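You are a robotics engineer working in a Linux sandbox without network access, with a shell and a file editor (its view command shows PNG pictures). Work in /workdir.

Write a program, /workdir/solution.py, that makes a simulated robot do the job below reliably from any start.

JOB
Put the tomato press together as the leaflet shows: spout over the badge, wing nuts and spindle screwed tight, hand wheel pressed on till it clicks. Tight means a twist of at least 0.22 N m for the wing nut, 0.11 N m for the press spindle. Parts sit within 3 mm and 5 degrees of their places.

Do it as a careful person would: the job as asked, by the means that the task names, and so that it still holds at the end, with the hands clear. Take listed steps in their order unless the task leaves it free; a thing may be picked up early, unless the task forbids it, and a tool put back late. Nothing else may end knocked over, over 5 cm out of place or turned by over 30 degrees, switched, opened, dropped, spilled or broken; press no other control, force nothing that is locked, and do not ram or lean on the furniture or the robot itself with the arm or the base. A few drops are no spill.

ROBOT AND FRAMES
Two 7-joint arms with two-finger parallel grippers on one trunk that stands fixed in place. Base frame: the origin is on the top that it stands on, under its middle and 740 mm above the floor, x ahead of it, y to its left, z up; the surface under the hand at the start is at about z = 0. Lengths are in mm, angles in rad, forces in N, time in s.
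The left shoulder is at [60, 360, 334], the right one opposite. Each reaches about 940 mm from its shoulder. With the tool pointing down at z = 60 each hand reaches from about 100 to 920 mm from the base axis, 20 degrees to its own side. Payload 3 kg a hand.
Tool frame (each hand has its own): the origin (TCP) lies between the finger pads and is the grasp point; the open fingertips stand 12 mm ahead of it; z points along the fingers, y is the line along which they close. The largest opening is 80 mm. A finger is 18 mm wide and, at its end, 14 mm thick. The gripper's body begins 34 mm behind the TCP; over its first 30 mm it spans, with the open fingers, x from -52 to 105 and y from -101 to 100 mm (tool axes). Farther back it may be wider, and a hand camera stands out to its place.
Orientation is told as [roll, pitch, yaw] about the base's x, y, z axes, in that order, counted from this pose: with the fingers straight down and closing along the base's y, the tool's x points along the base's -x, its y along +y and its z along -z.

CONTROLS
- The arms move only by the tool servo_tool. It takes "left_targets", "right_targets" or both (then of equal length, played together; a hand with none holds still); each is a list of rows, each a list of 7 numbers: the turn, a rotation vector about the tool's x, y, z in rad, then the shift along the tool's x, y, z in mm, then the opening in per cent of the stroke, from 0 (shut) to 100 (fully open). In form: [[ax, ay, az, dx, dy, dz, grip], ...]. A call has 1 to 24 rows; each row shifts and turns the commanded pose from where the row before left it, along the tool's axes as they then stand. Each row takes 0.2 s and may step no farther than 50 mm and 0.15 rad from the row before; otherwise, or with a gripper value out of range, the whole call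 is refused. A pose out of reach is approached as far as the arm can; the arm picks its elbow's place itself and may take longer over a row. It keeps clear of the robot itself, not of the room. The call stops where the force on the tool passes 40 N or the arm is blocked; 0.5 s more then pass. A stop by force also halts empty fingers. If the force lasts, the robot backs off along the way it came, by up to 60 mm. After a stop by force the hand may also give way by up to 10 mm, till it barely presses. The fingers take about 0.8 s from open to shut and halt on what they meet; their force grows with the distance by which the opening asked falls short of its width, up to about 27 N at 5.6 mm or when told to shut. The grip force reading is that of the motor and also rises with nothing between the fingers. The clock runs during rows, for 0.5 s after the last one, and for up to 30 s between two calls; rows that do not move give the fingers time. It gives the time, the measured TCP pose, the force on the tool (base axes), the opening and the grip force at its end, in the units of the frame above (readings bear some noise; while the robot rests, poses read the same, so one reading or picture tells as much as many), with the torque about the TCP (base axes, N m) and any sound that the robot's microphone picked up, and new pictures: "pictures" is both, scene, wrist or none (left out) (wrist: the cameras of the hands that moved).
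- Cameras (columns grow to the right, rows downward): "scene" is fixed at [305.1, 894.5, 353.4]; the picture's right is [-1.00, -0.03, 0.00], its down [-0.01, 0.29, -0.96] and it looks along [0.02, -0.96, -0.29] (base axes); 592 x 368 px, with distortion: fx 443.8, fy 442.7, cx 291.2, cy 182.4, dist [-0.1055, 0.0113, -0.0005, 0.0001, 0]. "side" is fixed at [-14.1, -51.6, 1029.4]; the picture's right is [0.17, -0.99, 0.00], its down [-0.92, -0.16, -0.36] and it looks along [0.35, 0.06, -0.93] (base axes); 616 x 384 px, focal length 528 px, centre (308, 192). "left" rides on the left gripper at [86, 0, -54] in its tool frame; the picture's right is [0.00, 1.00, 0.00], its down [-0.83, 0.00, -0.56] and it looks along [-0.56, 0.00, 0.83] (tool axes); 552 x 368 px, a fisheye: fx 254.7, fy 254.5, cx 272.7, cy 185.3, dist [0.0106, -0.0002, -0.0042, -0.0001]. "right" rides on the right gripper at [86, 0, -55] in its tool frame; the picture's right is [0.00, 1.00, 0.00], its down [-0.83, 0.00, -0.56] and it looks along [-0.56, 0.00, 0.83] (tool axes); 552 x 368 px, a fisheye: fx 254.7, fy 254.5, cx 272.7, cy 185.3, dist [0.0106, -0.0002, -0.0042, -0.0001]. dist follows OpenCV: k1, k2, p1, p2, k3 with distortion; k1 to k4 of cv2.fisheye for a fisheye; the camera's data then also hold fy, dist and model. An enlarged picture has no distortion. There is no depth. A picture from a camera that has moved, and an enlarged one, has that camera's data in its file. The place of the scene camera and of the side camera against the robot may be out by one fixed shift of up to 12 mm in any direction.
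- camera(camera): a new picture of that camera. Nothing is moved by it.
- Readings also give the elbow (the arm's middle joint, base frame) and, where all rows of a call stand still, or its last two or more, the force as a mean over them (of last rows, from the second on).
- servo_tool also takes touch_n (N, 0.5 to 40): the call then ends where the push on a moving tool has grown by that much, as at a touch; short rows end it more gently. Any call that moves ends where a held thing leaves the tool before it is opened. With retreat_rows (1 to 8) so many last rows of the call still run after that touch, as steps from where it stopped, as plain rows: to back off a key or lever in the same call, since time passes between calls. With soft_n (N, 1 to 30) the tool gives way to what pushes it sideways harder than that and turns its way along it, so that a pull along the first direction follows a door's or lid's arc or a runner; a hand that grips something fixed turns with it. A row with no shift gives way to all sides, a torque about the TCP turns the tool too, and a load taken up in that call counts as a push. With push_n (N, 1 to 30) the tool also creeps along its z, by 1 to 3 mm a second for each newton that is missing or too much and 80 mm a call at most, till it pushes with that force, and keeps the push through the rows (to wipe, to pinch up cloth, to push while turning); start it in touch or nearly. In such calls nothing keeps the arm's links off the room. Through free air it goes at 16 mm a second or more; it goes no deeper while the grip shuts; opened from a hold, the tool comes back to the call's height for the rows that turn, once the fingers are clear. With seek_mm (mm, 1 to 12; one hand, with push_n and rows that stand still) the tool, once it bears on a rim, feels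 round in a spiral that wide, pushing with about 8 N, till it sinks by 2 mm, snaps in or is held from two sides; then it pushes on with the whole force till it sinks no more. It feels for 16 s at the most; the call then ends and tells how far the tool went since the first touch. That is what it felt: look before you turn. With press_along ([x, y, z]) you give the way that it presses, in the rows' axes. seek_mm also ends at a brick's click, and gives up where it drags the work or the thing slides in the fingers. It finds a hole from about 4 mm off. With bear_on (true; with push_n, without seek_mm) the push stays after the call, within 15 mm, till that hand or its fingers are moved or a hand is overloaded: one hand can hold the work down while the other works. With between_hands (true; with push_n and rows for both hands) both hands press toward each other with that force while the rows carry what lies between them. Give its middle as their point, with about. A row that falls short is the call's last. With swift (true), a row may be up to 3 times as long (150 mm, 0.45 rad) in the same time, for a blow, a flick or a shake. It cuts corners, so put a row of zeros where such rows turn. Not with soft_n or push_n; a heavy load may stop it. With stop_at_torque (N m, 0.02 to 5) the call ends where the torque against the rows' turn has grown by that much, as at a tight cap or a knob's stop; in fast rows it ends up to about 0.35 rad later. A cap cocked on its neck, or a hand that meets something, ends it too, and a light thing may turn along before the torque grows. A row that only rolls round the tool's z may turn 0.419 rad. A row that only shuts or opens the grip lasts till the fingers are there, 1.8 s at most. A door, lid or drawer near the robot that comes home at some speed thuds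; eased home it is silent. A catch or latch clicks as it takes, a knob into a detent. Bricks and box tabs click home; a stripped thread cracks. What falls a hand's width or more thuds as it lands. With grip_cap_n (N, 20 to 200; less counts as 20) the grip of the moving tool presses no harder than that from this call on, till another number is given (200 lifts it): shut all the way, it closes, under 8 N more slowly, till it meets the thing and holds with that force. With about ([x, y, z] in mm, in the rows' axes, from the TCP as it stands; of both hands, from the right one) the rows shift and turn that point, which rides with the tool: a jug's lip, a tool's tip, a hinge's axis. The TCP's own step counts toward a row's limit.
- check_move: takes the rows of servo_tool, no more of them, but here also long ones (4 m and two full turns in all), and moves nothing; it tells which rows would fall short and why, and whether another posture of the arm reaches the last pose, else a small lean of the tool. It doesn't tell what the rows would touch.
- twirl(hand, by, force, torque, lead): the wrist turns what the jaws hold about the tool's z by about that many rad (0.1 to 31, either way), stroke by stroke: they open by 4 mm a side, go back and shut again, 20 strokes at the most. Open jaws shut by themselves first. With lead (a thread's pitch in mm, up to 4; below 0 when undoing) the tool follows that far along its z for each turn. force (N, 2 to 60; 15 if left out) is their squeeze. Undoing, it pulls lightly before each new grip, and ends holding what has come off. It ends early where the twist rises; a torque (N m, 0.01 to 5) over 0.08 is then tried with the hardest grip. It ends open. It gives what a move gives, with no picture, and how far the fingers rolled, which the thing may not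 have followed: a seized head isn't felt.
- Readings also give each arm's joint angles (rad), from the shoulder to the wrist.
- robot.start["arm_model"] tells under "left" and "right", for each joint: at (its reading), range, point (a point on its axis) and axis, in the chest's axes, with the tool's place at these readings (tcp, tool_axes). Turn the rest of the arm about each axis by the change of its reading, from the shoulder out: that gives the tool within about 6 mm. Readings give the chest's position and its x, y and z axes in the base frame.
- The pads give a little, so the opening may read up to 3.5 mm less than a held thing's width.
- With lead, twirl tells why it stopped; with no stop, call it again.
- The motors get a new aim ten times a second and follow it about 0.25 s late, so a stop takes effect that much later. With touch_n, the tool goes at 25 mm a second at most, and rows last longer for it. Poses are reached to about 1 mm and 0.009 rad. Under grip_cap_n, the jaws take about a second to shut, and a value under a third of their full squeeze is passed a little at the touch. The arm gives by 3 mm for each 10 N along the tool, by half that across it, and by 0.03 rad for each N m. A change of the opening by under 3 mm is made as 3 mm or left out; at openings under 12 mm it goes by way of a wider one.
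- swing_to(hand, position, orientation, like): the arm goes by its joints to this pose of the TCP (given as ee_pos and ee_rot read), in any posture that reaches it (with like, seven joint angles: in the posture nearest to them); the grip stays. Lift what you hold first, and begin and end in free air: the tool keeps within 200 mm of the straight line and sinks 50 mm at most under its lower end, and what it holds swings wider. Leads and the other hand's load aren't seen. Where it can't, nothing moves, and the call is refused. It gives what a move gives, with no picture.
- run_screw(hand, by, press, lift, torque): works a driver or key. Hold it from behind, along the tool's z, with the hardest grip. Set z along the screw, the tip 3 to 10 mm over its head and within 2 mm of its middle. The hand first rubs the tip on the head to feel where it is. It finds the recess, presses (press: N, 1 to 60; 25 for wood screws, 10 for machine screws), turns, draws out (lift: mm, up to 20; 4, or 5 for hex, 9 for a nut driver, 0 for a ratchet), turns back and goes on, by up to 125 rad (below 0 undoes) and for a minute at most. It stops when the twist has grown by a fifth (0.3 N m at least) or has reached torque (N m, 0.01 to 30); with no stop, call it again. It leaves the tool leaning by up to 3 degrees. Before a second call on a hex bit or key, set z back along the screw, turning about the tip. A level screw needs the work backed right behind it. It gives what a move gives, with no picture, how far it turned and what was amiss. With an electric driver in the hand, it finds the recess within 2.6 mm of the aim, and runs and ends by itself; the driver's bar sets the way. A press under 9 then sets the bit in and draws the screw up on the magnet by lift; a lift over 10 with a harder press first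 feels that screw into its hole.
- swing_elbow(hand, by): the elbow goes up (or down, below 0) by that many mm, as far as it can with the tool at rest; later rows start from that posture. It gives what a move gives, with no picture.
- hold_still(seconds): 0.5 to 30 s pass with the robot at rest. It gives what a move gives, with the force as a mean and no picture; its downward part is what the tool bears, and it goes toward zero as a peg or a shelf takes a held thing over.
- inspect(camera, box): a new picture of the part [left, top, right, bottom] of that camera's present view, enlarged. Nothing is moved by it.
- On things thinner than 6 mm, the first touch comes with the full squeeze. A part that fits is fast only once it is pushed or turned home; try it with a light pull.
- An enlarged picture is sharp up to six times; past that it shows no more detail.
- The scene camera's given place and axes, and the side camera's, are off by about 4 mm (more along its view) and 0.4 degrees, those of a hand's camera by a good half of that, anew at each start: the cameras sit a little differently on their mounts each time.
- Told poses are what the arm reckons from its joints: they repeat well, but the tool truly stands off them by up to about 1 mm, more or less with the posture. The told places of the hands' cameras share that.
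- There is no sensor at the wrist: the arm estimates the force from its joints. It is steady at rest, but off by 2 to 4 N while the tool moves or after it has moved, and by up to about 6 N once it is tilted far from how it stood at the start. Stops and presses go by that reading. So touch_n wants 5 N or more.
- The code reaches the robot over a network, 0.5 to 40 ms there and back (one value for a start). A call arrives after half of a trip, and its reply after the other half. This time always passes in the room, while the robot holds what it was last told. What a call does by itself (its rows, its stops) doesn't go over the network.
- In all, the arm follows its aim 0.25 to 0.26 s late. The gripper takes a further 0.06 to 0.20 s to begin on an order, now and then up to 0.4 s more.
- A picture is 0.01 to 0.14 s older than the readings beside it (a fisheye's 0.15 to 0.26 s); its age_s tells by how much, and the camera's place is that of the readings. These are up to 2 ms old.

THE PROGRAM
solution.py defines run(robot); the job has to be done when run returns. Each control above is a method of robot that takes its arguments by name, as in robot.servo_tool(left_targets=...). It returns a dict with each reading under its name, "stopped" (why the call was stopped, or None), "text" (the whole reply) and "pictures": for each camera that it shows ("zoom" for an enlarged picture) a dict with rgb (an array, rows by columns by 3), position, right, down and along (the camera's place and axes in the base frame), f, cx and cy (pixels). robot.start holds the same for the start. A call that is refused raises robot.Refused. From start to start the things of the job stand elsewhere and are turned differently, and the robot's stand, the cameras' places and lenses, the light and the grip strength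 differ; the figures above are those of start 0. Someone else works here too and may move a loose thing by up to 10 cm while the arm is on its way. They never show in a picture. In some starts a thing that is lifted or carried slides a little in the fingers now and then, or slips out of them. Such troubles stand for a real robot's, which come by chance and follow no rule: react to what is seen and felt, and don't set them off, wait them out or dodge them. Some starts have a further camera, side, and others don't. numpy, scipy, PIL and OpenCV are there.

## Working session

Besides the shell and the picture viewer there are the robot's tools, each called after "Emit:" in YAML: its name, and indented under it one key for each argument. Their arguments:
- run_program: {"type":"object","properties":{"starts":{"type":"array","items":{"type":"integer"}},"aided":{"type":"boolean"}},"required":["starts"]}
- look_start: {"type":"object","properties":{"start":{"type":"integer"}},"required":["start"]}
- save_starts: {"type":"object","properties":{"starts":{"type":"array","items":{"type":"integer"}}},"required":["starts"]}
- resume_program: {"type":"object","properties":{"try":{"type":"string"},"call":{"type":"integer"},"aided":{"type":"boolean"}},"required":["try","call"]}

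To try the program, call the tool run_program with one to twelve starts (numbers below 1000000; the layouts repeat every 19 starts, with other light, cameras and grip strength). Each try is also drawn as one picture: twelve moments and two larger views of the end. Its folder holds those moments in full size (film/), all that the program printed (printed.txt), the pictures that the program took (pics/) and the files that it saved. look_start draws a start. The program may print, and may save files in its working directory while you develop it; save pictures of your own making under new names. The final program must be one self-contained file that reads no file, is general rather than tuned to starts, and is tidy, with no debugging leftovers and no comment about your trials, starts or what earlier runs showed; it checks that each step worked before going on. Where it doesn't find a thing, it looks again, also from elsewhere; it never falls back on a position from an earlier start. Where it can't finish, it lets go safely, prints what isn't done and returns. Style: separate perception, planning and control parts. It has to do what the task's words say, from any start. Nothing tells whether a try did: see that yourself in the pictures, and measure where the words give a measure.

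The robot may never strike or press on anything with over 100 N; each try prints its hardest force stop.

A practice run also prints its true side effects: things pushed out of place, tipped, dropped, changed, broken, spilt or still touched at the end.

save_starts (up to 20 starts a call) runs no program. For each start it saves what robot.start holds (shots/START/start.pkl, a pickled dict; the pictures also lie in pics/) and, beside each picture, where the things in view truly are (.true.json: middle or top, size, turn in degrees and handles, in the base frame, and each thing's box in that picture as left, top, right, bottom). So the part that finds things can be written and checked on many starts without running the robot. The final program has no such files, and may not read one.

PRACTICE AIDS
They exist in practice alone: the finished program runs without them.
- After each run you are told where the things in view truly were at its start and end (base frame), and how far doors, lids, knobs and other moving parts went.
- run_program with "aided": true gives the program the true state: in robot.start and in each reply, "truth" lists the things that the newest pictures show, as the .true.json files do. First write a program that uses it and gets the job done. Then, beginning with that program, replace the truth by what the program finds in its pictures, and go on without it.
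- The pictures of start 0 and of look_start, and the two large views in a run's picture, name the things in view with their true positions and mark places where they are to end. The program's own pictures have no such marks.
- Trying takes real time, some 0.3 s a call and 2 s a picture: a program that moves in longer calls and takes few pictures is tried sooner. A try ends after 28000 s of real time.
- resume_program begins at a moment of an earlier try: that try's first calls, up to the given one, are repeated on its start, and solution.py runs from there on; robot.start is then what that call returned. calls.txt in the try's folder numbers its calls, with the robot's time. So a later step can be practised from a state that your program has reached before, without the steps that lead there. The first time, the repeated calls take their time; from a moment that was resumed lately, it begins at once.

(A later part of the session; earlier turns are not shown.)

```bash
cd /workdir && cat src/a_geometry.py src/b_parts.py
```

```text
import itertools
import math
from typing import NamedTuple

import cv2
import numpy as np
from scipy.spatial.transform import Rotation


# ======================================================================================
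# Geometry: rigid transforms (4 x 4 matrices, mm) and simple solids
# ======================================================================================

UP = np.array([0.0, 0.0, 1.0])


def shift(x=0.0, y=0.0, z=0.0):
    pose = np.eye(4)
    pose[:3, 3] = x, y, z
    return pose


def turn(vector):
    pose = np.eye(4)
    pose[:3, :3] = cv2.Rodrigues(np.asarray(vector, float))[0]
    return pose


def rot_x(angle):
    return turn([angle, 0.0, 0.0])


def rot_y(angle):
    return turn([0.0, angle, 0.0])


def rot_z(angle):
    return turn([0.0, 0.0, angle])


def inverse(pose):
    result = np.eye(4)
    result[:3, :3] = pose[:3, :3].T
    result[:3, 3] = -pose[:3, :3].T @ pose[:3, 3]
    return result


def apply(pose, points):
    return np.asarray(points, float) @ pose[:3, :3].T + pose[:3, 3]


def moved(pose, offset):
    """The pose shifted along the base axes."""
    return shift(*offset) @ pose


def placed(pose, position):
    """The same orientation at another position."""
    return moved(pose, np.asarray(position, float) - pose[:3, 3])


def unit(vectors):
    vectors = np.asarray(vectors, float)
    return vectors / np.maximum(np.linalg.norm(vectors, axis=-1, keepdims=True), 1e-9)


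def rotation_vector(pose):
    return Rotation.from_matrix(pose[:3, :3]).as_rotvec()


def turn_between(start, end):
    """The shortest turn that takes one direction into another."""
    axis = np.cross(start, end)
    if np.linalg.norm(axis) < 1e-9:
        return np.eye(4) if np.dot(start, end) > 0 else rot_x(math.pi)
    return turn(unit(axis) * math.atan2(np.linalg.norm(axis), np.dot(start, end)))


def tilt_of(pose):
    return math.acos(np.clip(pose[2, 2], -1.0, 1.0))


def yaw_of(pose):
    return math.atan2(pose[1, 0], pose[0, 0])


def wrap(angle, period=2 * math.pi):
    return (angle + period / 2) % period - period / 2


def circle_of(count):
    return np.arange(count) * 2 * math.pi / count


def spaced(start, end, step):
    """Points from start to end, both included, at most one step apart."""
    length = np.linalg.norm(np.subtract(end, start))
    return np.linspace(start, end, int(math.ceil(length / step)) + 1)


def blend(start, end, share):
    """The pose that lies a share of the straight way from start to end."""
    part_turn = turn(rotation_vector(inverse(start) @ end) * share)
    return placed(start @ part_turn, start[:3, 3] + share * (end[:3, 3] - start[:3, 3]))


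class Round:
    """A cylinder, cone or tube about a line parallel to z."""

    def __init__(self, radius, low, high, bore=0.0, top_radius=None, frame=None):
        self.radius, self.low, self.high, self.bore = radius, low, high, bore
        self.top_radius = radius if top_radius is None else top_radius
        self.frame = np.eye(4) if frame is None else frame

    def radius_at(self, z):
        return self.radius + (self.top_radius - self.radius) * (z - self.low) / (self.high - self.low)

    def contains(self, points, inset):
        r, z = np.hypot(points[..., 0], points[..., 1]), points[..., 2]
        inside = (z > self.low - 1e-3) & (z < self.high + 1e-3) & (r < self.radius_at(z) - inset)
        return inside & (r > self.bore + inset) if self.bore else inside

    def surface(self, step):
        rings = [(self.radius_at(z), z) for z in spaced(self.low, self.high, step)]
        for z in (self.low, self.high):
            rings += [(r, z) for r in spaced(self.bore, self.radius_at(z), step)[:-1]]
        points = []
        for r, z in rings:
            angles = circle_of(max(1, int(math.ceil(2 * math.pi * r / step))))
            points.append(np.c_[r * np.cos(angles), r * np.sin(angles), np.full(len(angles), z)])
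        return np.concatenate(points)

    def edges(self, eye, step):
        """Points and tangents of the rims and of the two outlines as seen from the eye."""
        rims = [(self.radius, self.low), (self.top_radius, self.high)]
        rims += [(self.bore, self.low), (self.bore, self.high)] if self.bore else []
        points, tangents = [], []
        for r, z in rims:
            angles = circle_of(max(8, int(2 * math.pi * r / step)))
            c, s, zero = np.cos(angles), np.sin(angles), np.zeros(len(angles))
            points.append(np.c_[r * c, r * s, zero + z])
            tangents.append(np.c_[-s, c, zero])
        reach = math.hypot(eye[0], eye[1])
        if reach > abs(self.radius_at(eye[2])) and self.high - self.low > step:
            for side in (-1, 1):
                angle = math.atan2(eye[1], eye[0]) + side * math.acos(self.radius_at(eye[2]) / reach)
                ends = [[r * math.cos(angle), r * math.sin(angle), z] for r, z in rims[:2]]
                line = spaced(ends[0], ends[1], step)
                points.append((line[1:] + line[:-1]) / 2)
                tangents.append(np.tile(unit(line[1] - line[0]), (len(line) - 1, 1)))
        return np.concatenate(points), np.concatenate(tangents)


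class Prism:
    """A convex polygon (counter-clockwise) drawn out along z."""

    def __init__(self, outline, low, high, frame=None):
        self.outline, self.low, self.high = np.array(outline, float), low, high
        self.frame = np.eye(4) if frame is None else frame
        self.sides = list(zip(self.outline, np.roll(self.outline, -1, axis=0)))
        self.normals = unit([[b[1] - a[1], a[0] - b[0]] for a, b in self.sides])
        self.offsets = (self.normals * self.outline).sum(1)

    def contains(self, points, inset):
        z = points[..., 2]
        within = (points[..., :2] @ self.normals.T < self.offsets - inset).all(-1)
        return within & (z > self.low + inset) & (z < self.high - inset)

    def surface(self, step):
        border = np.concatenate([spaced(a, b, step)[:-1] for a, b in self.sides])
        points = [np.c_[border, np.full(len(border), z)] for z in spaced(self.low, self.high, step)]
        axes = [spaced(a, b, step) for a, b in zip(self.outline.min(0), self.outline.max(0))]
        grid = np.stack(np.meshgrid(*axes), -1).reshape(-1, 2)
        grid = grid[(grid @ self.normals.T < self.offsets - 0.1).all(-1)]
        points += [np.c_[grid, np.full(len(grid), z)] for z in (self.low, self.high)]
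        return np.concatenate(points)

    def edges(self, eye, step):
        lines = [([*a, z], [*b, z]) for a, b in self.sides for z in (self.low, self.high)]
        lines += [([*a, self.low], [*a, self.high]) for a in self.outline]
        points, tangents = [], []
        for a, b in lines:
            line = spaced(a, b, step)
            points.append((line[1:] + line[:-1]) / 2)
            tangents.append(np.tile(unit(line[1] - line[0]), (len(line) - 1, 1)))
        return np.concatenate(points), np.concatenate(tangents)


def box(x0, x1, y0, y1, low, high, frame=None):
    return Prism([(x0, y0), (x1, y0), (x1, y1), (x0, y1)], low, high, frame)


def profile_xz(outline, half_width):
    """A prism whose outline is given in the x-z plane."""
    return Prism(outline, -half_width, half_width, rot_x(math.pi / 2))


class Shape:
    """A union of solids."""

    def __init__(self, *solids):
        self.solids = solids
        self._surfaces = {}
        points = self.surface(6.0)
        self.low, self.high = points.min(0), points.max(0)
        self.middle = (self.low + self.high) / 2
        self.reach = np.linalg.norm(points - self.middle, axis=1).max()

    def surface(self, step):
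        if step not in self._surfaces:
            self._surfaces[step] = np.concatenate([apply(s.frame, s.surface(step)) for s in self.solids])
        return self._surfaces[step]

    def contains(self, points, inset=0.0):
        near = ((points > self.low - 1) & (points < self.high + 1)).all(-1)
        chosen = points[near]
        inside = np.zeros(len(chosen), bool)
        for solid in self.solids:
            inside |= solid.contains(apply(inverse(solid.frame), chosen), inset)
        near[near] = inside
        return near

    def edges(self, eye, step):
        points, tangents = [], []
        for solid in self.solids:
            p, t = solid.edges(apply(inverse(solid.frame), eye), step)
            points.append(apply(solid.frame, p))
            tangents.append(t @ solid.frame[:3, :3].T)
        return np.concatenate(points), np.concatenate(tangents)


# ======================================================================================
# The parts of the press. Each has its origin at the middle of its underside, z up.
# ======================================================================================

COLUMN_X = 82.0
BOARD_TOP = 8.0
TUBE, SLEEVE_PEGS, WASHER_PEGS = shift(20, -12), (shift(20, 100), shift(20, 45)), (shift(-70, 105), shift(-70, 55))
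WING = [(6.5, 3), (14, 4.7), (20.6, 12), (20.3, 17.5), (18, 20.5), (13, 20.4), (6.5, 10.5)]

SHAPES = {
    "base": Shape(
        box(-99, 99, -67, 67, 1, 17), box(-36, 36, -70, -67, 3, 15),
        *[Round(4, 17, 155.5, frame=shift(x)) for x in (-COLUMN_X, COLUMN_X)],
        *[Round(5.2, 17, 22, frame=shift(x, y)) for x in (-46.7, 46.7) for y in (-46.7, 46.7)]),
    "basin": Shape(
        Round(60, 0, 26, bore=57.5), Round(57.5, 0, 4), Round(5, 4, 13.5),
        Round(5, 59, 84, frame=shift(z=9) @ rot_x(math.pi / 2))),
    "disc": Shape(Round(43.5, 0, 7), Round(11.8, 7, 22, bore=5.8)),
    "drum": Shape(Round(48, 0, 66, bore=45)),
    "plate": Shape(Round(43.5, 0, 6), Round(11.8, 6, 56), Round(4, 56, 63.5)),
    "button": Shape(Round(12, 0.3, 9, bore=4.7), Round(12, 9, 13.3)),
    "sleeve": Shape(Round(10, 0, 110, bore=4.7)),
    "crossbar": Shape(box(-100, 100, -16, 16, 0, 16), Round(13.5, 16, 24, bore=7.5),
                      *[Round(4.8, 15.9, 16.1, frame=shift(x)) for x in (-COLUMN_X, COLUMN_X)]),
    "washer": Shape(Round(11, 0, 3, bore=4.8)),
    "nut": Shape(Round(8, 0, 11, bore=4.3),
                 *[Prism(WING, -2, 2, rot_z(a) @ rot_x(math.pi / 2)) for a in (0, math.pi)]),
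    "spindle": Shape(Round(6.2, 0, 32), Round(12, 32, 56), Round(5, 56, 65)),
    "wheel": Shape(Round(12.7, 0, 15), Round(28, 15.2, 25.2)),
    "drying board": Shape(box(-138, 138, -148, 148, 0, BOARD_TOP)),
    "peg board": Shape(
        box(-119, 119, -129, 129, 0, BOARD_TOP), Round(9.4, BOARD_TOP, 42, bore=6.8, frame=TUBE),
        *[Round(3.5, BOARD_TOP, 40, frame=peg) for peg in SLEEVE_PEGS],
        *[Round(r, BOARD_TOP, top, frame=peg) for peg in WASHER_PEGS for r, top in ((7, 16), (3.3, 22))]),
    "leaflet": Shape(Prism([(-97, 0), (97, 0), (97, 268), (48, 268)], -210, 210, rot_x(math.pi / 2))),
}


class Body:
    """A part at a pose."""

    def __init__(self, kind, pose):
        self.kind, self.shape, self.pose = kind, SHAPES[kind], pose

    @property
    def middle(self):
        return apply(self.pose, self.shape.middle)

    def surface(self, step):
        return apply(self.pose, self.shape.surface(step))


class Fit(NamedTuple):
    """How a part goes onto another one."""

    kind: str
    mate: str
    seat: tuple      # its place in the mate's frame
    entry: float     # how far above its seat it first meets anything
    fixing: str = "rests"
    drop: float = 0.0    # how far above its seat it may be let go


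COLUMNS = (COLUMN_X, -COLUMN_X)
LEAFLET_STEPS = [
    Fit("basin", "base", (0, 0, 18), 8),
    Fit("disc", "basin", (0, 0, 4), 10),
    Fit("drum", "disc", (0, 0, 0), 7),
    Fit("plate", "drum", (0, 0, 22), 44),
    Fit("button", "plate", (0, 0, 56), 8, drop=4),
    *[Fit("sleeve", "base", (x, 0, 18), 138, drop=8) for x in COLUMNS],
    Fit("crossbar", "base", (0, 0, 128), 28),
    *[Fit("washer", "base", (x, 0, 144), 12, drop=5) for x in COLUMNS],
    *[Fit("nut", "base", (x, 0, 147), 9, "screwed") for x in COLUMNS],
    Fit("spindle", "crossbar", (0, 0, -8), 32, "screwed"),
    Fit("wheel", "spindle", (0, 0, 56), 9, "pressed"),
]


def look_alikes(kind, pose, count=24):
    """The poses at which a part of this kind fills the same space."""
    if kind in ("base", "basin"):
        return [pose]
    if kind in ("crossbar", "nut"):
        return [pose, pose @ rot_z(math.pi)]
    poses = [pose]
    if kind in ("sleeve", "washer", "drum") and pose[2, 2] < 0.5:
        poses.append(pose @ shift(z=SHAPES[kind].high[2]) @ rot_x(math.pi))
    if tilt_of(pose) > 0.1:
        poses = [p @ rot_z(math.atan2(p[2, 1], p[2, 0])) for p in poses]
    return [p @ rot_z(a) for p in poses for a in circle_of(count)]
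```

```bash
cd /workdir && cat src/c_robot.py src/d_vision.py
```

```text
# ======================================================================================
# Robot model: arm kinematics and the space that arm and hand take up
# ======================================================================================

SIDES = ("left", "right")
TOOL_DOWN = np.diag([-1.0, 1.0, -1.0, 1.0])
FULL_GAP = 80.0
FINGER_TIP = 12.0
CAMERA_MOUNT = shift(86.0, 0.0, -54.0) @ rot_y(-0.5986) @ rot_z(math.pi / 2)

HAND = Shape(
    profile_xz([(-21, -34), (-32, -100), (32, -100), (21, -34)], 104),
    box(-36, 36, -104, 104, -150, -100),
    box(-52, -25, -25, 25, -98, -56),
    Round(47, -150, -100),
    box(-16, 16, -16, 16, -30, 1, CAMERA_MOUNT),
    profile_xz([(28, -104), (90, -76), (84, -64), (28, -88)], 7),
)
FINGER = Shape(
    box(-9, 9, 0, 14, -8, FINGER_TIP),
    Prism([(2, -8), (15, -34), (27, -34), (14, -8)], -10.5, 10.5,
          np.array([[0.0, 0, 1, 0], [1, 0, 0, 0], [0, 1, 0, 0], [0, 0, 0, 1]])),
)
PALM = box(-24, 24, -70, 70, -36, -32).surface(5.0)


def finger_frames(gap):
    return [shift(y=gap / 2), rot_z(math.pi) @ shift(y=gap / 2)]


def pose_from_reading(position, angles):
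    pose = shift(*position)
    pose[:3, :3] = Rotation.from_euler("xyz", angles).as_matrix()
    return pose @ TOOL_DOWN


def angles_of(pose):
    return Rotation.from_matrix((pose @ TOOL_DOWN)[:3, :3]).as_euler("xyz")


class Kinematics:
    """One seven-joint arm. Joint vectors are in the convention of the readings."""

    LINKS = [(0, 0, 0), (0, 0, -1), (0, 316, 1), (82.5, 0, 1), (-82.5, 384, -1), (0, 0, 1), (88, 0, 1)]
    TOOL_LENGTH = 207.0
    BALL_RADIUS = 62.0
    # Balls that cover the links: (frame, x, y, z); frame 7 is the tool's.
    BALLS = np.array([
        (1, 0, 0, -65), (1, 0, 0, 65), (1, 0, -80, 0), (1, 0, -160, 0),
        (2, 0, 0, -80), (2, 40, 25, -35), (3, 0, 0, -52), (3, 0, 0, 52), (3, -45, 45, 25),
        (4, 0, 0, -270), (4, 0, 15, -200), (4, 0, 50, -130), (4, 0, 62, -60), (4, 0, 68, 0),
        (5, 0, 0, 0), (5, 88, 18, 0), (7, 0, 0, -150),
    ], float)
    HAND_BALLS = np.array([(0, y, z) for y in (-72, -25, 25, 72) for z in (-66, -115)]
                          + [(85, 0, -70), (0, -28, -12), (0, 28, -12)], float)
    HAND_BALL_RADIUS = 38.0

    def __init__(self, side, start):
        model = start["arm_model"][side]
        self.side = side
        self.shoulder = np.array(model["point"][0]) + start["chest position"]
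        self.limits = np.array(model["range"])
        mirror = -1.0 if side == "left" else 1.0
        self.signs = np.array([mirror, 1, mirror, -1, mirror, -1, mirror])
        self.offsets = np.array([0, 0, 0, 0, 0, math.pi, mirror * math.pi / 4])
        self.stroke_start = self.limits[6].mean() - mirror * math.pi / 2
        self.shunned = []    # postures that the robot has refused
        self.owners = self.BALLS[:, 0].astype(int)
        self.centres = self.BALLS[:, 1:].copy()
        self.centres[np.isin(self.owners, (2, 4)), 1] *= mirror
        self.centres[self.owners == 3, 2] *= mirror
        self.flange = shift(z=self.TOOL_LENGTH) @ rot_z(math.pi - mirror * math.pi / 4)

    def frames(self, joints):
        """The seven joint frames and the tool's, for n joint vectors: n x 8 x 4 x 4."""
        angles = np.atleast_2d(joints) * self.signs + self.offsets
        frame, frames = shift(*self.shoulder), []
        for (a, d, quarter), angle in zip(self.LINKS, angles.T):
            spin = np.tile(np.eye(4), (len(angle), 1, 1))
            spin[:, 0, 0] = spin[:, 1, 1] = np.cos(angle)
            spin[:, 1, 0], spin[:, 0, 1] = np.sin(angle), -np.sin(angle)
            frame = frame @ (shift(x=a) @ rot_x(quarter * math.pi / 2) @ shift(z=d)) @ spin
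            frames.append(frame)
        return np.stack(frames + [frame @ self.flange], 1)

    def tool(self, joints):
        return self.frames(joints)[0, 7]

    def balls(self, frames):
        """Centres of the arm's balls and of the hand's."""
        owner = frames[:, self.owners]
        arm = np.einsum("nkij,kj->nki", owner[..., :3, :3], self.centres) + owner[..., :3, 3]
        hand = self.HAND_BALLS @ frames[:, 7, :3, :3].transpose(0, 2, 1) + frames[:, 7, None, :3, 3]
        return arm, hand

    def slack(self, joints):
        """How far the joint nearest to its limit is from it."""
        return np.minimum(joints - self.limits[:, 0], self.limits[:, 1] - joints).min(-1)

    def postures(self, poses, samples=81):
        """All postures for the tool poses, sampled over the last joint: (pose index, joints)."""
        wrist_frames = np.asarray(poses) @ inverse(self.flange)
        index = np.repeat(np.arange(len(wrist_frames)), samples)
        q7 = np.tile(np.linspace(-2.8, 2.8, samples), len(wrist_frames))
        frame = wrist_frames[index]
        x6 = frame[:, :3, 0] * np.cos(q7)[:, None] - frame[:, :3, 1] * np.sin(q7)[:, None]
        y6 = -frame[:, :3, 2]
        span = frame[:, :3, 3] - 88 * x6 - self.shoulder
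        a, b = 316 * 384 - 82.5 ** 2, -82.5 * 700
        with np.errstate(invalid="ignore"):
            cosine = ((span ** 2).sum(1) - 2 * 82.5 ** 2 - 316 ** 2 - 384 ** 2) / 2 / math.hypot(a, b)
            q4 = math.atan2(b, a) - np.arccos(cosine)
            c4, s4 = np.cos(q4)[:, None], np.sin(q4)[:, None]
            across, along = 82.5 * c4 + 316 * s4 - 82.5, 316 * c4 - 82.5 * s4 + 384
            u, v = (span * x6).sum(1), (span * y6).sum(1)
            spread = np.arccos(along[:, 0] / np.hypot(u, v))
        found = []
        for branch in (-1, 1):
            q6 = (np.arctan2(u, v) + branch * spread) % (2 * math.pi)
            c6, s6 = np.cos(q6)[:, None], np.sin(q6)[:, None]
            z5, x5 = s6 * x6 + c6 * y6, c6 * x6 - s6 * y6
            x4 = (span - along * z5) / across
            q5 = np.arctan2((x4 * np.cross(x6, y6)).sum(1), (x4 * x5).sum(1))
            x3, z3 = c4 * x4 - s4 * z5, s4 * x4 + c4 * z5
            for lean in (-1, 1):
                q2 = lean * np.arccos(np.clip(z3[:, 2], -1, 1))
                q1 = np.arctan2(lean * z3[:, 1], lean * z3[:, 0])
                c1, s1 = np.cos(q1), np.sin(q1)
                q3 = np.arctan2(x3[:, 1] * c1 - x3[:, 0] * s1,
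                                (x3[:, 0] * c1 + x3[:, 1] * s1) * np.cos(q2) - x3[:, 2] * np.sin(q2))
                found.append(np.stack([q1, q2, q3, q4, q5, q6, q7], 1))
        joints = (np.concatenate(found) - self.offsets) * self.signs
        valid = self.slack(joints) > 0.03
        return np.tile(index, 4)[valid], joints[valid]

    def follow(self, joints, pose):
        """The posture for the pose that is reached from the given one with least motion."""
        joints = np.array(joints, float)
        for _ in range(12):
            frames = self.frames(joints)[0]
            tool = frames[7]
            error = np.r_[(pose[:3, 3] - tool[:3, 3]) / 300, rotation_vector(pose @ inverse(tool))]
            if np.abs(error).max() < 3e-4:
                return joints
            axes = frames[:7, :3, 2] * self.signs[:, None]
            jacobian = np.c_[np.cross(axes, tool[:3, 3] - frames[:7, :3, 3]) / 300, axes].T
            joints += jacobian.T @ np.linalg.solve(jacobian @ jacobian.T + 1e-4 * np.eye(6), error)
        return None


# ======================================================================================
# Perception I: pictures, and fitting a part's edges to them
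# ======================================================================================

def camera_pose(picture):
    axes = np.column_stack([picture["right"], picture["down"], picture["along"]])
    pose = shift(*picture["position"])
    pose[:3, :3] = Rotation.from_matrix(axes).as_matrix()
    return pose


def look_up(image, pixels):
    """Bilinear samples of an image; zero outside it."""
    flat = pixels.reshape(-1, 2).astype(np.float32)
    padded = np.pad(flat, ((0, -len(flat) % 512 + 512), (0, 0))).reshape(-1, 512, 2)
    values = cv2.remap(image, padded, None, cv2.INTER_LINEAR)
    return values.reshape(-1, *image.shape[2:])[:len(flat)].reshape(*pixels.shape[:-1], *image.shape[2:])


class View:
    """A picture without distortion, with its camera and the things known to block its sight."""

    def __init__(self, rgb, pose, focal, centre, blockers=()):
        self.rgb, self.pose, self.focal, self.centre = rgb, pose, focal, np.array(centre, float)
        self.blockers = list(blockers)
        self.size = np.array(rgb.shape[1::-1])
        self.smooth = cv2.GaussianBlur(rgb.astype(np.float32), (0, 0), 1.0)
        gx, gy = (cv2.Sobel(self.smooth, cv2.CV_32F, *order, scale=1 / 8) for order in ((1, 0), (0, 1)))
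        tensor = np.stack([(gx * gx).mean(2), (gx * gy).mean(2), (gy * gy).mean(2)], -1)
        grain = np.percentile(np.sqrt(tensor[::3, ::3, 0] + tensor[::3, ::3, 2]), 40)
        brightness = cv2.GaussianBlur(self.smooth.mean(2), (0, 0), 4.0)
        self.tensor = tensor / ((0.012 * brightness + 1.5 * grain + 0.05) ** 2)[..., None]

    @property
    def eye(self):
        return self.pose[:3, 3]

    def project(self, points):
        local = (points - self.eye) @ self.pose[:3, :3]
        return local[..., :2] / np.maximum(local[..., 2:], 1.0) * self.focal + self.centre

    def rays(self, pixels):
        flat = (np.asarray(pixels, float) - self.centre) / self.focal
        return unit(np.concatenate([flat, np.ones_like(flat[..., :1])], -1) @ self.pose[:3, :3].T)

    def shows(self, points, border=3):
        pixels = self.project(points)
        return ((pixels > border) & (pixels < self.size - 1 - border)).all(-1)

    def pixel_size(self, point):
        return np.linalg.norm(point - self.eye) / self.focal

    def edge_strength(self, pixels, direction):
        """0 to 1: how clearly an edge runs through each pixel in the given direction."""
        xx, xy, yy = np.moveaxis(look_up(self.tensor, pixels), -1, 0)
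        c, s = direction[..., 0], direction[..., 1]
        along = np.maximum(xx * c * c + 2 * xy * c * s + yy * s * s, 0)
        excess = np.maximum(np.sqrt(np.maximum(xx + yy - along, 0)) - 1.5 * np.sqrt(along), 0)
        return excess / (excess + 1.0)


def hidden_by(shape, pose, points, eye):
    """Which points the shape at this pose hides from the eye."""
    to_local = inverse(pose)
    points, eye = apply(to_local, points), apply(to_local, eye)
    directions = unit(eye - points)
    with np.errstate(divide="ignore", invalid="ignore"):
        bounds = (np.stack([shape.low - 0.5, shape.high + 0.5])[:, None] - points) / directions
    first = np.maximum(bounds.min(0).max(1), 0.8)
    last = np.minimum(bounds.max(0).min(1), np.linalg.norm(eye - points, axis=1))
    hidden = last > first
    if hidden.any():
        count = int(np.clip((last - first)[hidden].max() / 1.5, 6, 70))
        depths = first[hidden, None] + (last - first)[hidden, None] * np.linspace(0, 1, count) ** 1.4
        samples = points[hidden, None] + depths[..., None] * directions[hidden, None]
        hidden[hidden] = shape.contains(samples, 0.15).any(1)
    return hidden


def visible_edges(shape, pose, view, others=(), step=None):
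    """Points and tangents, in the shape's frame, of the edges that the view should show."""
    step = step or float(np.clip(shape.reach / 16, 1.2, 6.0))
    points, tangents = shape.edges(apply(inverse(pose), view.eye), step)
    world = apply(pose, points)
    seen = view.shows(world)
    seen &= np.abs((unit(world - view.eye) * (tangents @ pose[:3, :3].T)).sum(1)) < 0.95
    for blocker, place in [(shape, pose), *view.blockers, *others]:
        seen[seen] = ~hidden_by(blocker, place, world[seen], view.eye)
    return points[seen], tangents[seen]


def match_edges(view, points, tangents, spread):
    """For each edge point: the normal across the line of sight, how far off the picture's edge
    lies along it (mm), and how sure that is."""
    normals = unit(np.cross(tangents, points - view.eye))
    pixel = view.pixel_size(points.mean(0))
    spread = max(spread, 1.2 * pixel)
    step = max(0.7 * pixel, spread / 8)
    offsets = np.arange(-int(2.5 * spread / step) - 1, int(2.5 * spread / step) + 2) * step
    direction = unit(view.project(points + 0.2 * tangents) - view.project(points))
    profile = view.edge_strength(view.project(points[:, None] + offsets[:, None] * normals[:, None]),
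                                 direction[:, None])
    before, here, after = profile[:, :-2], profile[:, 1:-1], profile[:, 2:]
    peak = offsets[1:-1] + step * np.clip((after - before) / np.maximum(4 * here - 2 * before - 2 * after, 1e-6), -0.5, 0.5)
    weight = ((here > before) & (here >= after)) * here ** 3 * np.exp(-0.5 * (peak / spread) ** 2)
    total = weight.sum(1)
    return normals, (weight * peak).sum(1) / (total + 1e-9), total / (total + 0.08)


def edge_equations(view, pose, edges, spread, pivot):
    """Normal equations for a small turn about the pivot and a shift that align the edges."""
    if len(edges[0]) < 4:
        return np.zeros((6, 6)), np.zeros(6)
    points = apply(pose, edges[0])
    normals, offsets, weights = match_edges(view, points, edges[1] @ pose[:3, :3].T, spread)
    rows = np.c_[np.cross(points - pivot, normals), normals]
    weights = weights / (0.3 * spread + view.pixel_size(pivot)) ** 2 / 4
    return (rows.T * weights) @ rows, (rows.T * weights) @ offsets


def nudged(pose, twist, pivot):
    return shift(*(pivot + twist[3:])) @ turn(twist[:3]) @ shift(*-pivot) @ pose


FREE = (0.5, 0.5, 0.5, 30.0, 30.0, 30.0)
LEVEL = (1e-4, 1e-4, 0.5, 30.0, 30.0, 30.0)


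def fit_pose(shape, pose, views, spreads=(3.0, 1.5, 0.7, 0.35), doubt=FREE, others=()):
    """The pose near the given one at which the shape's edges lie on those of the pictures.
    doubt: how far the pose may be off, as turns about and shifts along the base axes."""
    prior, total = np.diag(1 / np.square(doubt)), np.zeros(6)
    for spread in spreads:
        edges = [visible_edges(shape, pose, view, others) for view in views]
        for _ in range(5):
            pivot = apply(pose, shape.middle)
            matrix, vector = prior.copy(), -prior @ total
            for view, seen in zip(views, edges):
                a, b = edge_equations(view, pose, seen, spread, pivot)
                matrix, vector = matrix + a, vector + b
            twist = 1.3 * np.linalg.solve(matrix, vector)
            pose, total = nudged(pose, twist, pivot), total + twist
            if np.linalg.norm(twist[3:]) + shape.reach * np.linalg.norm(twist[:3]) < 0.04 * spread:
                break
    return pose


def edge_support(shape, pose, views, others=(), tolerance=0.5):
    """0 to 1: the share of the shape's visible edges that the pictures confirm."""
    values = []
    for view in views:
        points, tangents = visible_edges(shape, pose, view, others)
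        if len(points) >= 4:
            values.append(match_edges(view, apply(pose, points), tangents @ pose[:3, :3].T, tolerance)[2])
    return float(np.concatenate(values).mean()) if values else 0.0


# Straight edges of a finger pad, in the finger's frame.
PAD_EDGES = np.array([
    [(8.8, 2.5, -5.3), (8.8, 8.5, -5.3)], [(-8.8, 2.0, -5.3), (-8.8, 8.5, -5.3)],
    [(8.8, 9.39, -4.3), (8.8, 9.39, 7.0)], [(6.8, 8.24, -5.3), (-7.8, 8.24, -5.3)],
    [(7.1, 2.0, 11.18), (7.1, 9.0, 11.18)], [(-8.8, 0.0, -4.8), (-8.8, 0.0, -0.3)]])


def pad_edges(gap, side):
    points = np.linspace(PAD_EDGES[:, 0], PAD_EDGES[:, 1], 8, axis=1).reshape(-1, 3) + [0, gap / 2, 0]
    tangents = np.repeat(unit(PAD_EDGES[:, 1] - PAD_EDGES[:, 0]), 8, axis=0)
    return points * [1, side, 1], tangents * [1, side, 1]


def true_mount(shots):
    """Where the camera sits on the hand, from pictures of the pads: (view in the tool frame, pad edges).
    Returns the correction to the told camera pose, and how well the pads fit."""
    told = shots[0][0].pose
    grid = np.stack(np.meshgrid(spaced(-6, 6, 0.3), spaced(-6, 6, 0.3), spaced(-10, 10, 1.0)), -1).reshape(-1, 3)
    offsets, score = grid @ told[:3, :3].T, 0.0
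    for view, (points, tangents) in shots:
        direction = unit(view.project(points + tangents) - view.project(points))[::2]
        score = score + view.edge_strength(view.project(points[::2] + offsets[:, None]), direction).sum(1)
    pads, total = shift(*offsets[np.argmax(score)]), np.zeros(6)
    prior = np.diag([1 / 0.002 ** 2] * 3 + [0.0] * 3)
    for spread in np.repeat((0.4, 0.25, 0.15, 0.1), 6):
        matrix, vector = prior + 0.01 * np.eye(6), -prior @ total
        for view, edges in shots:
            a, b = edge_equations(view, pads, edges, spread, np.zeros(3))
            matrix, vector = matrix + 4 * a, vector + 4 * b
        twist = np.linalg.solve(matrix, vector)
        pads, total = nudged(pads, twist, np.zeros(3)), total + twist
    support = np.mean([match_edges(view, apply(pads, p), t, 0.1)[2].mean() for view, (p, t) in shots])
    return inverse(told) @ inverse(pads) @ told, support
```

```bash
cd /workdir && cat src/e_ascene.py src/e_planning.py
```

```text
class Scene:
    """What is known about the table."""

    def __init__(self):
        self.loose, self.built, self.boards, self.others = [], [], [], []
        self.walls = (math.inf, -math.inf)

    def bodies(self, without=()):
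        return [b for b in self.loose + self.built + self.boards + self.others if b not in without]

    def blockers(self, without=()):
        return [(b.shape, b.pose) for b in self.loose + self.built if b not in without]

    def part(self, kind):
        return next(b for b in self.built if b.kind == kind)


# ======================================================================================
# Planning: free space, postures and paths
# ======================================================================================

MAST = Shape(Round(60, 0, 80), box(-40, 90, -26, 26, 0, 125), Round(30, 0, 900, frame=shift(-45)))
SHELF_DEPTH, SHELF_UNDERSIDE = 260.0, 725.0
PEDESTAL_RADIUS = 76.0


class HeightMap:
    """The height of everything that stands on the table, seen from above."""

    CORNER, SIZE, CELL = np.array([-150.0, -750.0]), np.array([960.0, 1620.0]), 1.5
    BLOCK = 8

    def __init__(self, bodies):
        self.heights = np.zeros((self.SIZE / self.CELL).astype(int), np.float32)
        for points in [MAST.surface(4.0)] + [b.surface(4.0 if b.shape.reach > 200 else 1.4) for b in bodies]:
            np.maximum.at(self.heights, self.cells(points, self.CELL, self.heights), points[:, 2])
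        self._grown = {}

    def cells(self, points, size, grid):
        index = ((points[..., :2] - self.CORNER) / size).astype(np.int32)
        return np.clip(index[..., 0], 0, grid.shape[0] - 1), np.clip(index[..., 1], 0, grid.shape[1] - 1)

    def height(self, points, margin):
        """The greatest height within the margin around each point."""
        if margin not in self._grown:
            width = 2 * int(round(margin / self.CELL)) + 1
            disc = cv2.getStructuringElement(cv2.MORPH_ELLIPSE, (width, width))
            self._grown[margin] = cv2.dilate(self.heights, disc)
        return self._grown[margin][self.cells(points, self.CELL, self.heights)]

    def ball_height(self, centres, radius):
        """The lowest height that a ball's centre may have at each place."""
        size = self.CELL * self.BLOCK
        if ("ball", radius) not in self._grown:
            rows, columns = self.heights.shape
            coarse = self.heights.reshape(rows // self.BLOCK, self.BLOCK, -1, self.BLOCK).max((1, 3))
            n = int(radius / size) + 1
            padded, grown = np.pad(coarse, n), np.zeros_like(coarse)
            for i, j in itertools.product(range(-n, n + 1), repeat=2):
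                gap = max(0.0, math.hypot(i, j) - 0.7) * size
                if gap < radius:
                    window = padded[n + i:n + i + len(coarse), n + j:n + j + coarse.shape[1]]
                    grown = np.maximum(grown, window + math.sqrt(radius ** 2 - gap ** 2))
            self._grown["ball", radius] = grown
        grown = self._grown["ball", radius]
        return grown[self.cells(centres, size, grown)]


def transform_all(poses, points):
    return points.astype(np.float32) @ poses[:, :3, :3].transpose(0, 2, 1).astype(np.float32) \
        + poses[:, None, :3, 3].astype(np.float32)


def nearest(first, second):
    """For each of n sets of points, the least distance to another set (or to its own n-th set)."""
    second = second[None] if second.ndim == 2 else second
    return np.sqrt(((first[:, :, None] - second[:, None]) ** 2).sum(-1).min((1, 2)))


def finger_points(gap, step):
    return np.concatenate([apply(frame, FINGER.surface(step)) for frame in finger_frames(gap)])


class FreeSpace:
    """What one arm may do while the other arm and all things stand still."""

    def __init__(self, heights, walls, arm, other_arm, other_joints):
        self.heights, self.arm = heights, arm
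        self.front_wall, self.side_wall = walls
        self.pedestals = np.array([arm.shoulder[:2], other_arm.shoulder[:2]])
        balls, hand = other_arm.balls(other_arm.frames(other_joints))
        self.other = np.concatenate([balls[0], hand[0]])

    def _points_free(self, points, margin, rise):
        above = points[..., 2] > self.heights.height(points, margin) + rise
        inside = (points[..., 0] < self.front_wall - 25) & (points[..., 1] > self.side_wall + 25)
        return (above & inside).all(1)

    def fingers_free(self, poses, gap, margin):
        return self._points_free(transform_all(poses, finger_points(gap, 3.0)), margin, 0.7)

    def hand_free(self, poses, gap, margin):
        """Whether the hand fits at each pose; the fingers may come nearer to things than its body."""
        poses = np.asarray(poses)
        free = self.fingers_free(poses, gap, margin)
        for step in (18.0, 7.0):
            body = transform_all(poses[free], HAND.surface(step))
            free[free] = self._points_free(body, margin + 4.0, margin + 1.0)
        return free

    def arm_free(self, joints, margin=12.0):
        frames = self.arm.frames(joints)
        balls, hand = self.arm.balls(frames)
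        big, small = self.arm.BALL_RADIUS, self.arm.HAND_BALL_RADIUS
        outer = balls[:, 2:-1]
        free = (outer[..., 2] > self.heights.ball_height(outer, big + margin)).all(1)
        free &= (balls[..., 0] < self.front_wall - big - 2 * margin).all(1)
        free &= (balls[:, 2:, 1] > self.side_wall + big + 2 * margin).all(1)
        from_shelf = np.hypot(np.maximum(0, self.front_wall - SHELF_DEPTH - balls[..., 0]),
                              np.maximum(0, SHELF_UNDERSIDE - balls[..., 2]))
        free &= (from_shelf > big + margin).all(1)
        free &= nearest(balls[:, 2:], self.other) > 2 * big + 2 * margin
        free &= nearest(hand, self.other) > big + small + 2 * margin
        free &= nearest(balls[:, -6:], balls[:, :3]) > 2 * big - 5
        free &= nearest(hand, balls[:, :10]) > big + small + 14
        for points, radius in ((balls[:, 9:], big - 10), (hand, small)):
            off_axis = np.linalg.norm(points[:, :, None, :2] - self.pedestals, axis=-1).min(-1)
            free &= ((off_axis > PEDESTAL_RADIUS + radius) | (points[..., 2] > 400 + radius)).all(1)
        for refused in self.arm.shunned:
            free &= np.linalg.norm(np.atleast_2d(joints) - refused, axis=1) > 0.3
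        return free & (self.arm.slack(np.atleast_2d(joints)) > 0.02)

    def travel_free(self, joints, points, margin=12.0):
        """Whether the arm, and the given points of hand and load, are well clear of everything."""
        joints = np.atleast_2d(joints)
        free = self.arm_free(joints, margin)
        tools = self.arm.frames(joints[free])[:, 7]
        free[free] = self._points_free(transform_all(tools, points), margin + 10, margin + 6)
        return free

    def strain(self, joints):
        """A measure of how awkward postures are."""
        frames = self.arm.frames(joints)
        axes = frames[:, :7, :3, 2]
        jacobian = np.concatenate([np.cross(axes, frames[:, 7:, :3, 3] - frames[:, :7, :3, 3]) / 400, axes], 2)
        agility = np.linalg.svd(jacobian, compute_uv=False)[:, -1]
        near_limit = np.maximum(0, 0.4 - np.minimum(joints - self.arm.limits[:, 0], self.arm.limits[:, 1] - joints))
        return (12 * (near_limit ** 2).sum(1) + 12 * np.maximum(0, 0.22 - agility)
                + np.maximum(0, 600 - frames[:, 3, 2, 3]) / 150
                + 0.25 * (joints[:, [0, 2]] ** 2).sum(1) + 0.08 * joints[:, 4] ** 2)

    def best_postures(self, poses, near=None, wrist_room=False):
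        """For each pose the best free posture and its cost; the cost is infinite where there is none."""
        best, cost = np.zeros((len(poses), 7)), np.full(len(poses), np.inf)
        if len(poses):
            index, joints = self.arm.postures(poses)
            keep = (np.abs(joints[:, [0, 2, 4]]) < 2.2).all(1)
            keep[keep] = self.arm_free(joints[keep])
            index, joints = index[keep], joints[keep]
            costs = self.strain(joints)
            if wrist_room:
                costs += 3.0 * np.abs(joints[:, 6] - self.arm.stroke_start)
            if near is not None:
                costs += 0.15 * np.linalg.norm(joints - near, axis=1)
            order = np.argsort(-costs)
            best[index[order]], cost[index[order]] = joints[order], costs[order]
        return best, cost

    def glide(self, joints, goal):
        """The posture after a straight move of the tool, or None if the arm is not free all the way."""
        start = self.arm.tool(joints)
        length = np.linalg.norm(goal[:3, 3] - start[:3, 3]) + 150 * np.linalg.norm(rotation_vector(inverse(start) @ goal))
        passed = [joints]
        for share in spaced(0.0, 1.0, 30 / max(length, 1.0))[1:]:
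            passed.append(self.arm.follow(passed[-1], blend(start, goal, share)))
            if passed[-1] is None or np.abs(passed[-1] - passed[-2]).max() > 0.5:
                return None
        return passed[-1] if self.arm_free(np.array(passed[1:]), 8.0).all() else None

    def way_free(self, joints, way, points):
        """Whether the tool may move straight from pose to pose, near to where it hovers."""
        for start, end in zip(way, way[1:]):
            passed = np.array([blend(start, end, share) for share in np.linspace(0, 1, 9)[1:]])
            if not self._points_free(transform_all(passed, points), 10.0, 10.0).all():
                return False
            joints = self.glide(joints, end)
            if joints is None:
                return False
        return True

    def rise_clear(self, joints, points, least):
        """The posture straight above this one from which the arm may travel, or None."""
        tool = self.arm.tool(joints)
        for lift in least + np.arange(0, 200, 20):
            raised = moved(tool, lift * UP)
            if self._points_free(apply(raised, points)[None], 22.0, 20.0)[0]:
                hover = self.glide(joints, raised)
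                if hover is None or self.travel_free(hover, points)[0]:
                    return hover
        return None

    def _line_free(self, start, end, points):
        steps = int(np.abs((end - start) * [1, 1, 1, 1, 0.6, 0.6, 0.3]).sum() / 0.04) + 2
        line = np.linspace(start, end, steps + 1)[1:-1]
        return all(self.travel_free(part, points, 7.0).all() for part in (line[::5], line))

    def path(self, start, goal, points):
        """Joint waypoints from start to goal (two random trees, then cut short), or None."""
        if self._line_free(start, goal, points):
            return [goal]
        random = np.random.default_rng(0)
        trees = [[[start]], [[goal]]]
        for attempt in range(500):
            spread = min(0.25 + attempt / 120, 1.3)
            target = start + random.uniform() * (goal - start) + random.normal(0, spread, 7)
            if not self.travel_free(target, points)[0]:
                continue
            reached = []
            for tree in trees:
                for branch in sorted(tree, key=lambda b: np.linalg.norm(b[-1] - target) + 0.3 * len(b))[:2]:
                    if self._line_free(branch[-1], target, points):
                        reached.append(branch + [target])
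                        tree.append(reached[-1])
                        break
            if len(reached) == 2:
                return self._shorten(reached[0] + reached[1][-2::-1], points, random)[1:]
        return None

    def _shorten(self, path, points, random):
        for _ in range(25):
            k = int(random.integers(1, len(path) - 1))
            if self._line_free(path[k - 1], path[k + 1], points):
                path = path[:k] + path[k + 1:]
                if len(path) == 2:
                    break
                continue
            share = random.uniform(0.2, 0.8)
            between = path[k - 1] + share * (path[k + 1] - path[k - 1])
            nearer = path[k] + random.uniform(0.1, 0.5, 7) * (between - path[k])
            if self._line_free(path[k - 1], nearer, points) and self._line_free(nearer, path[k + 1], points):
                path[k] = nearer
        return path
```

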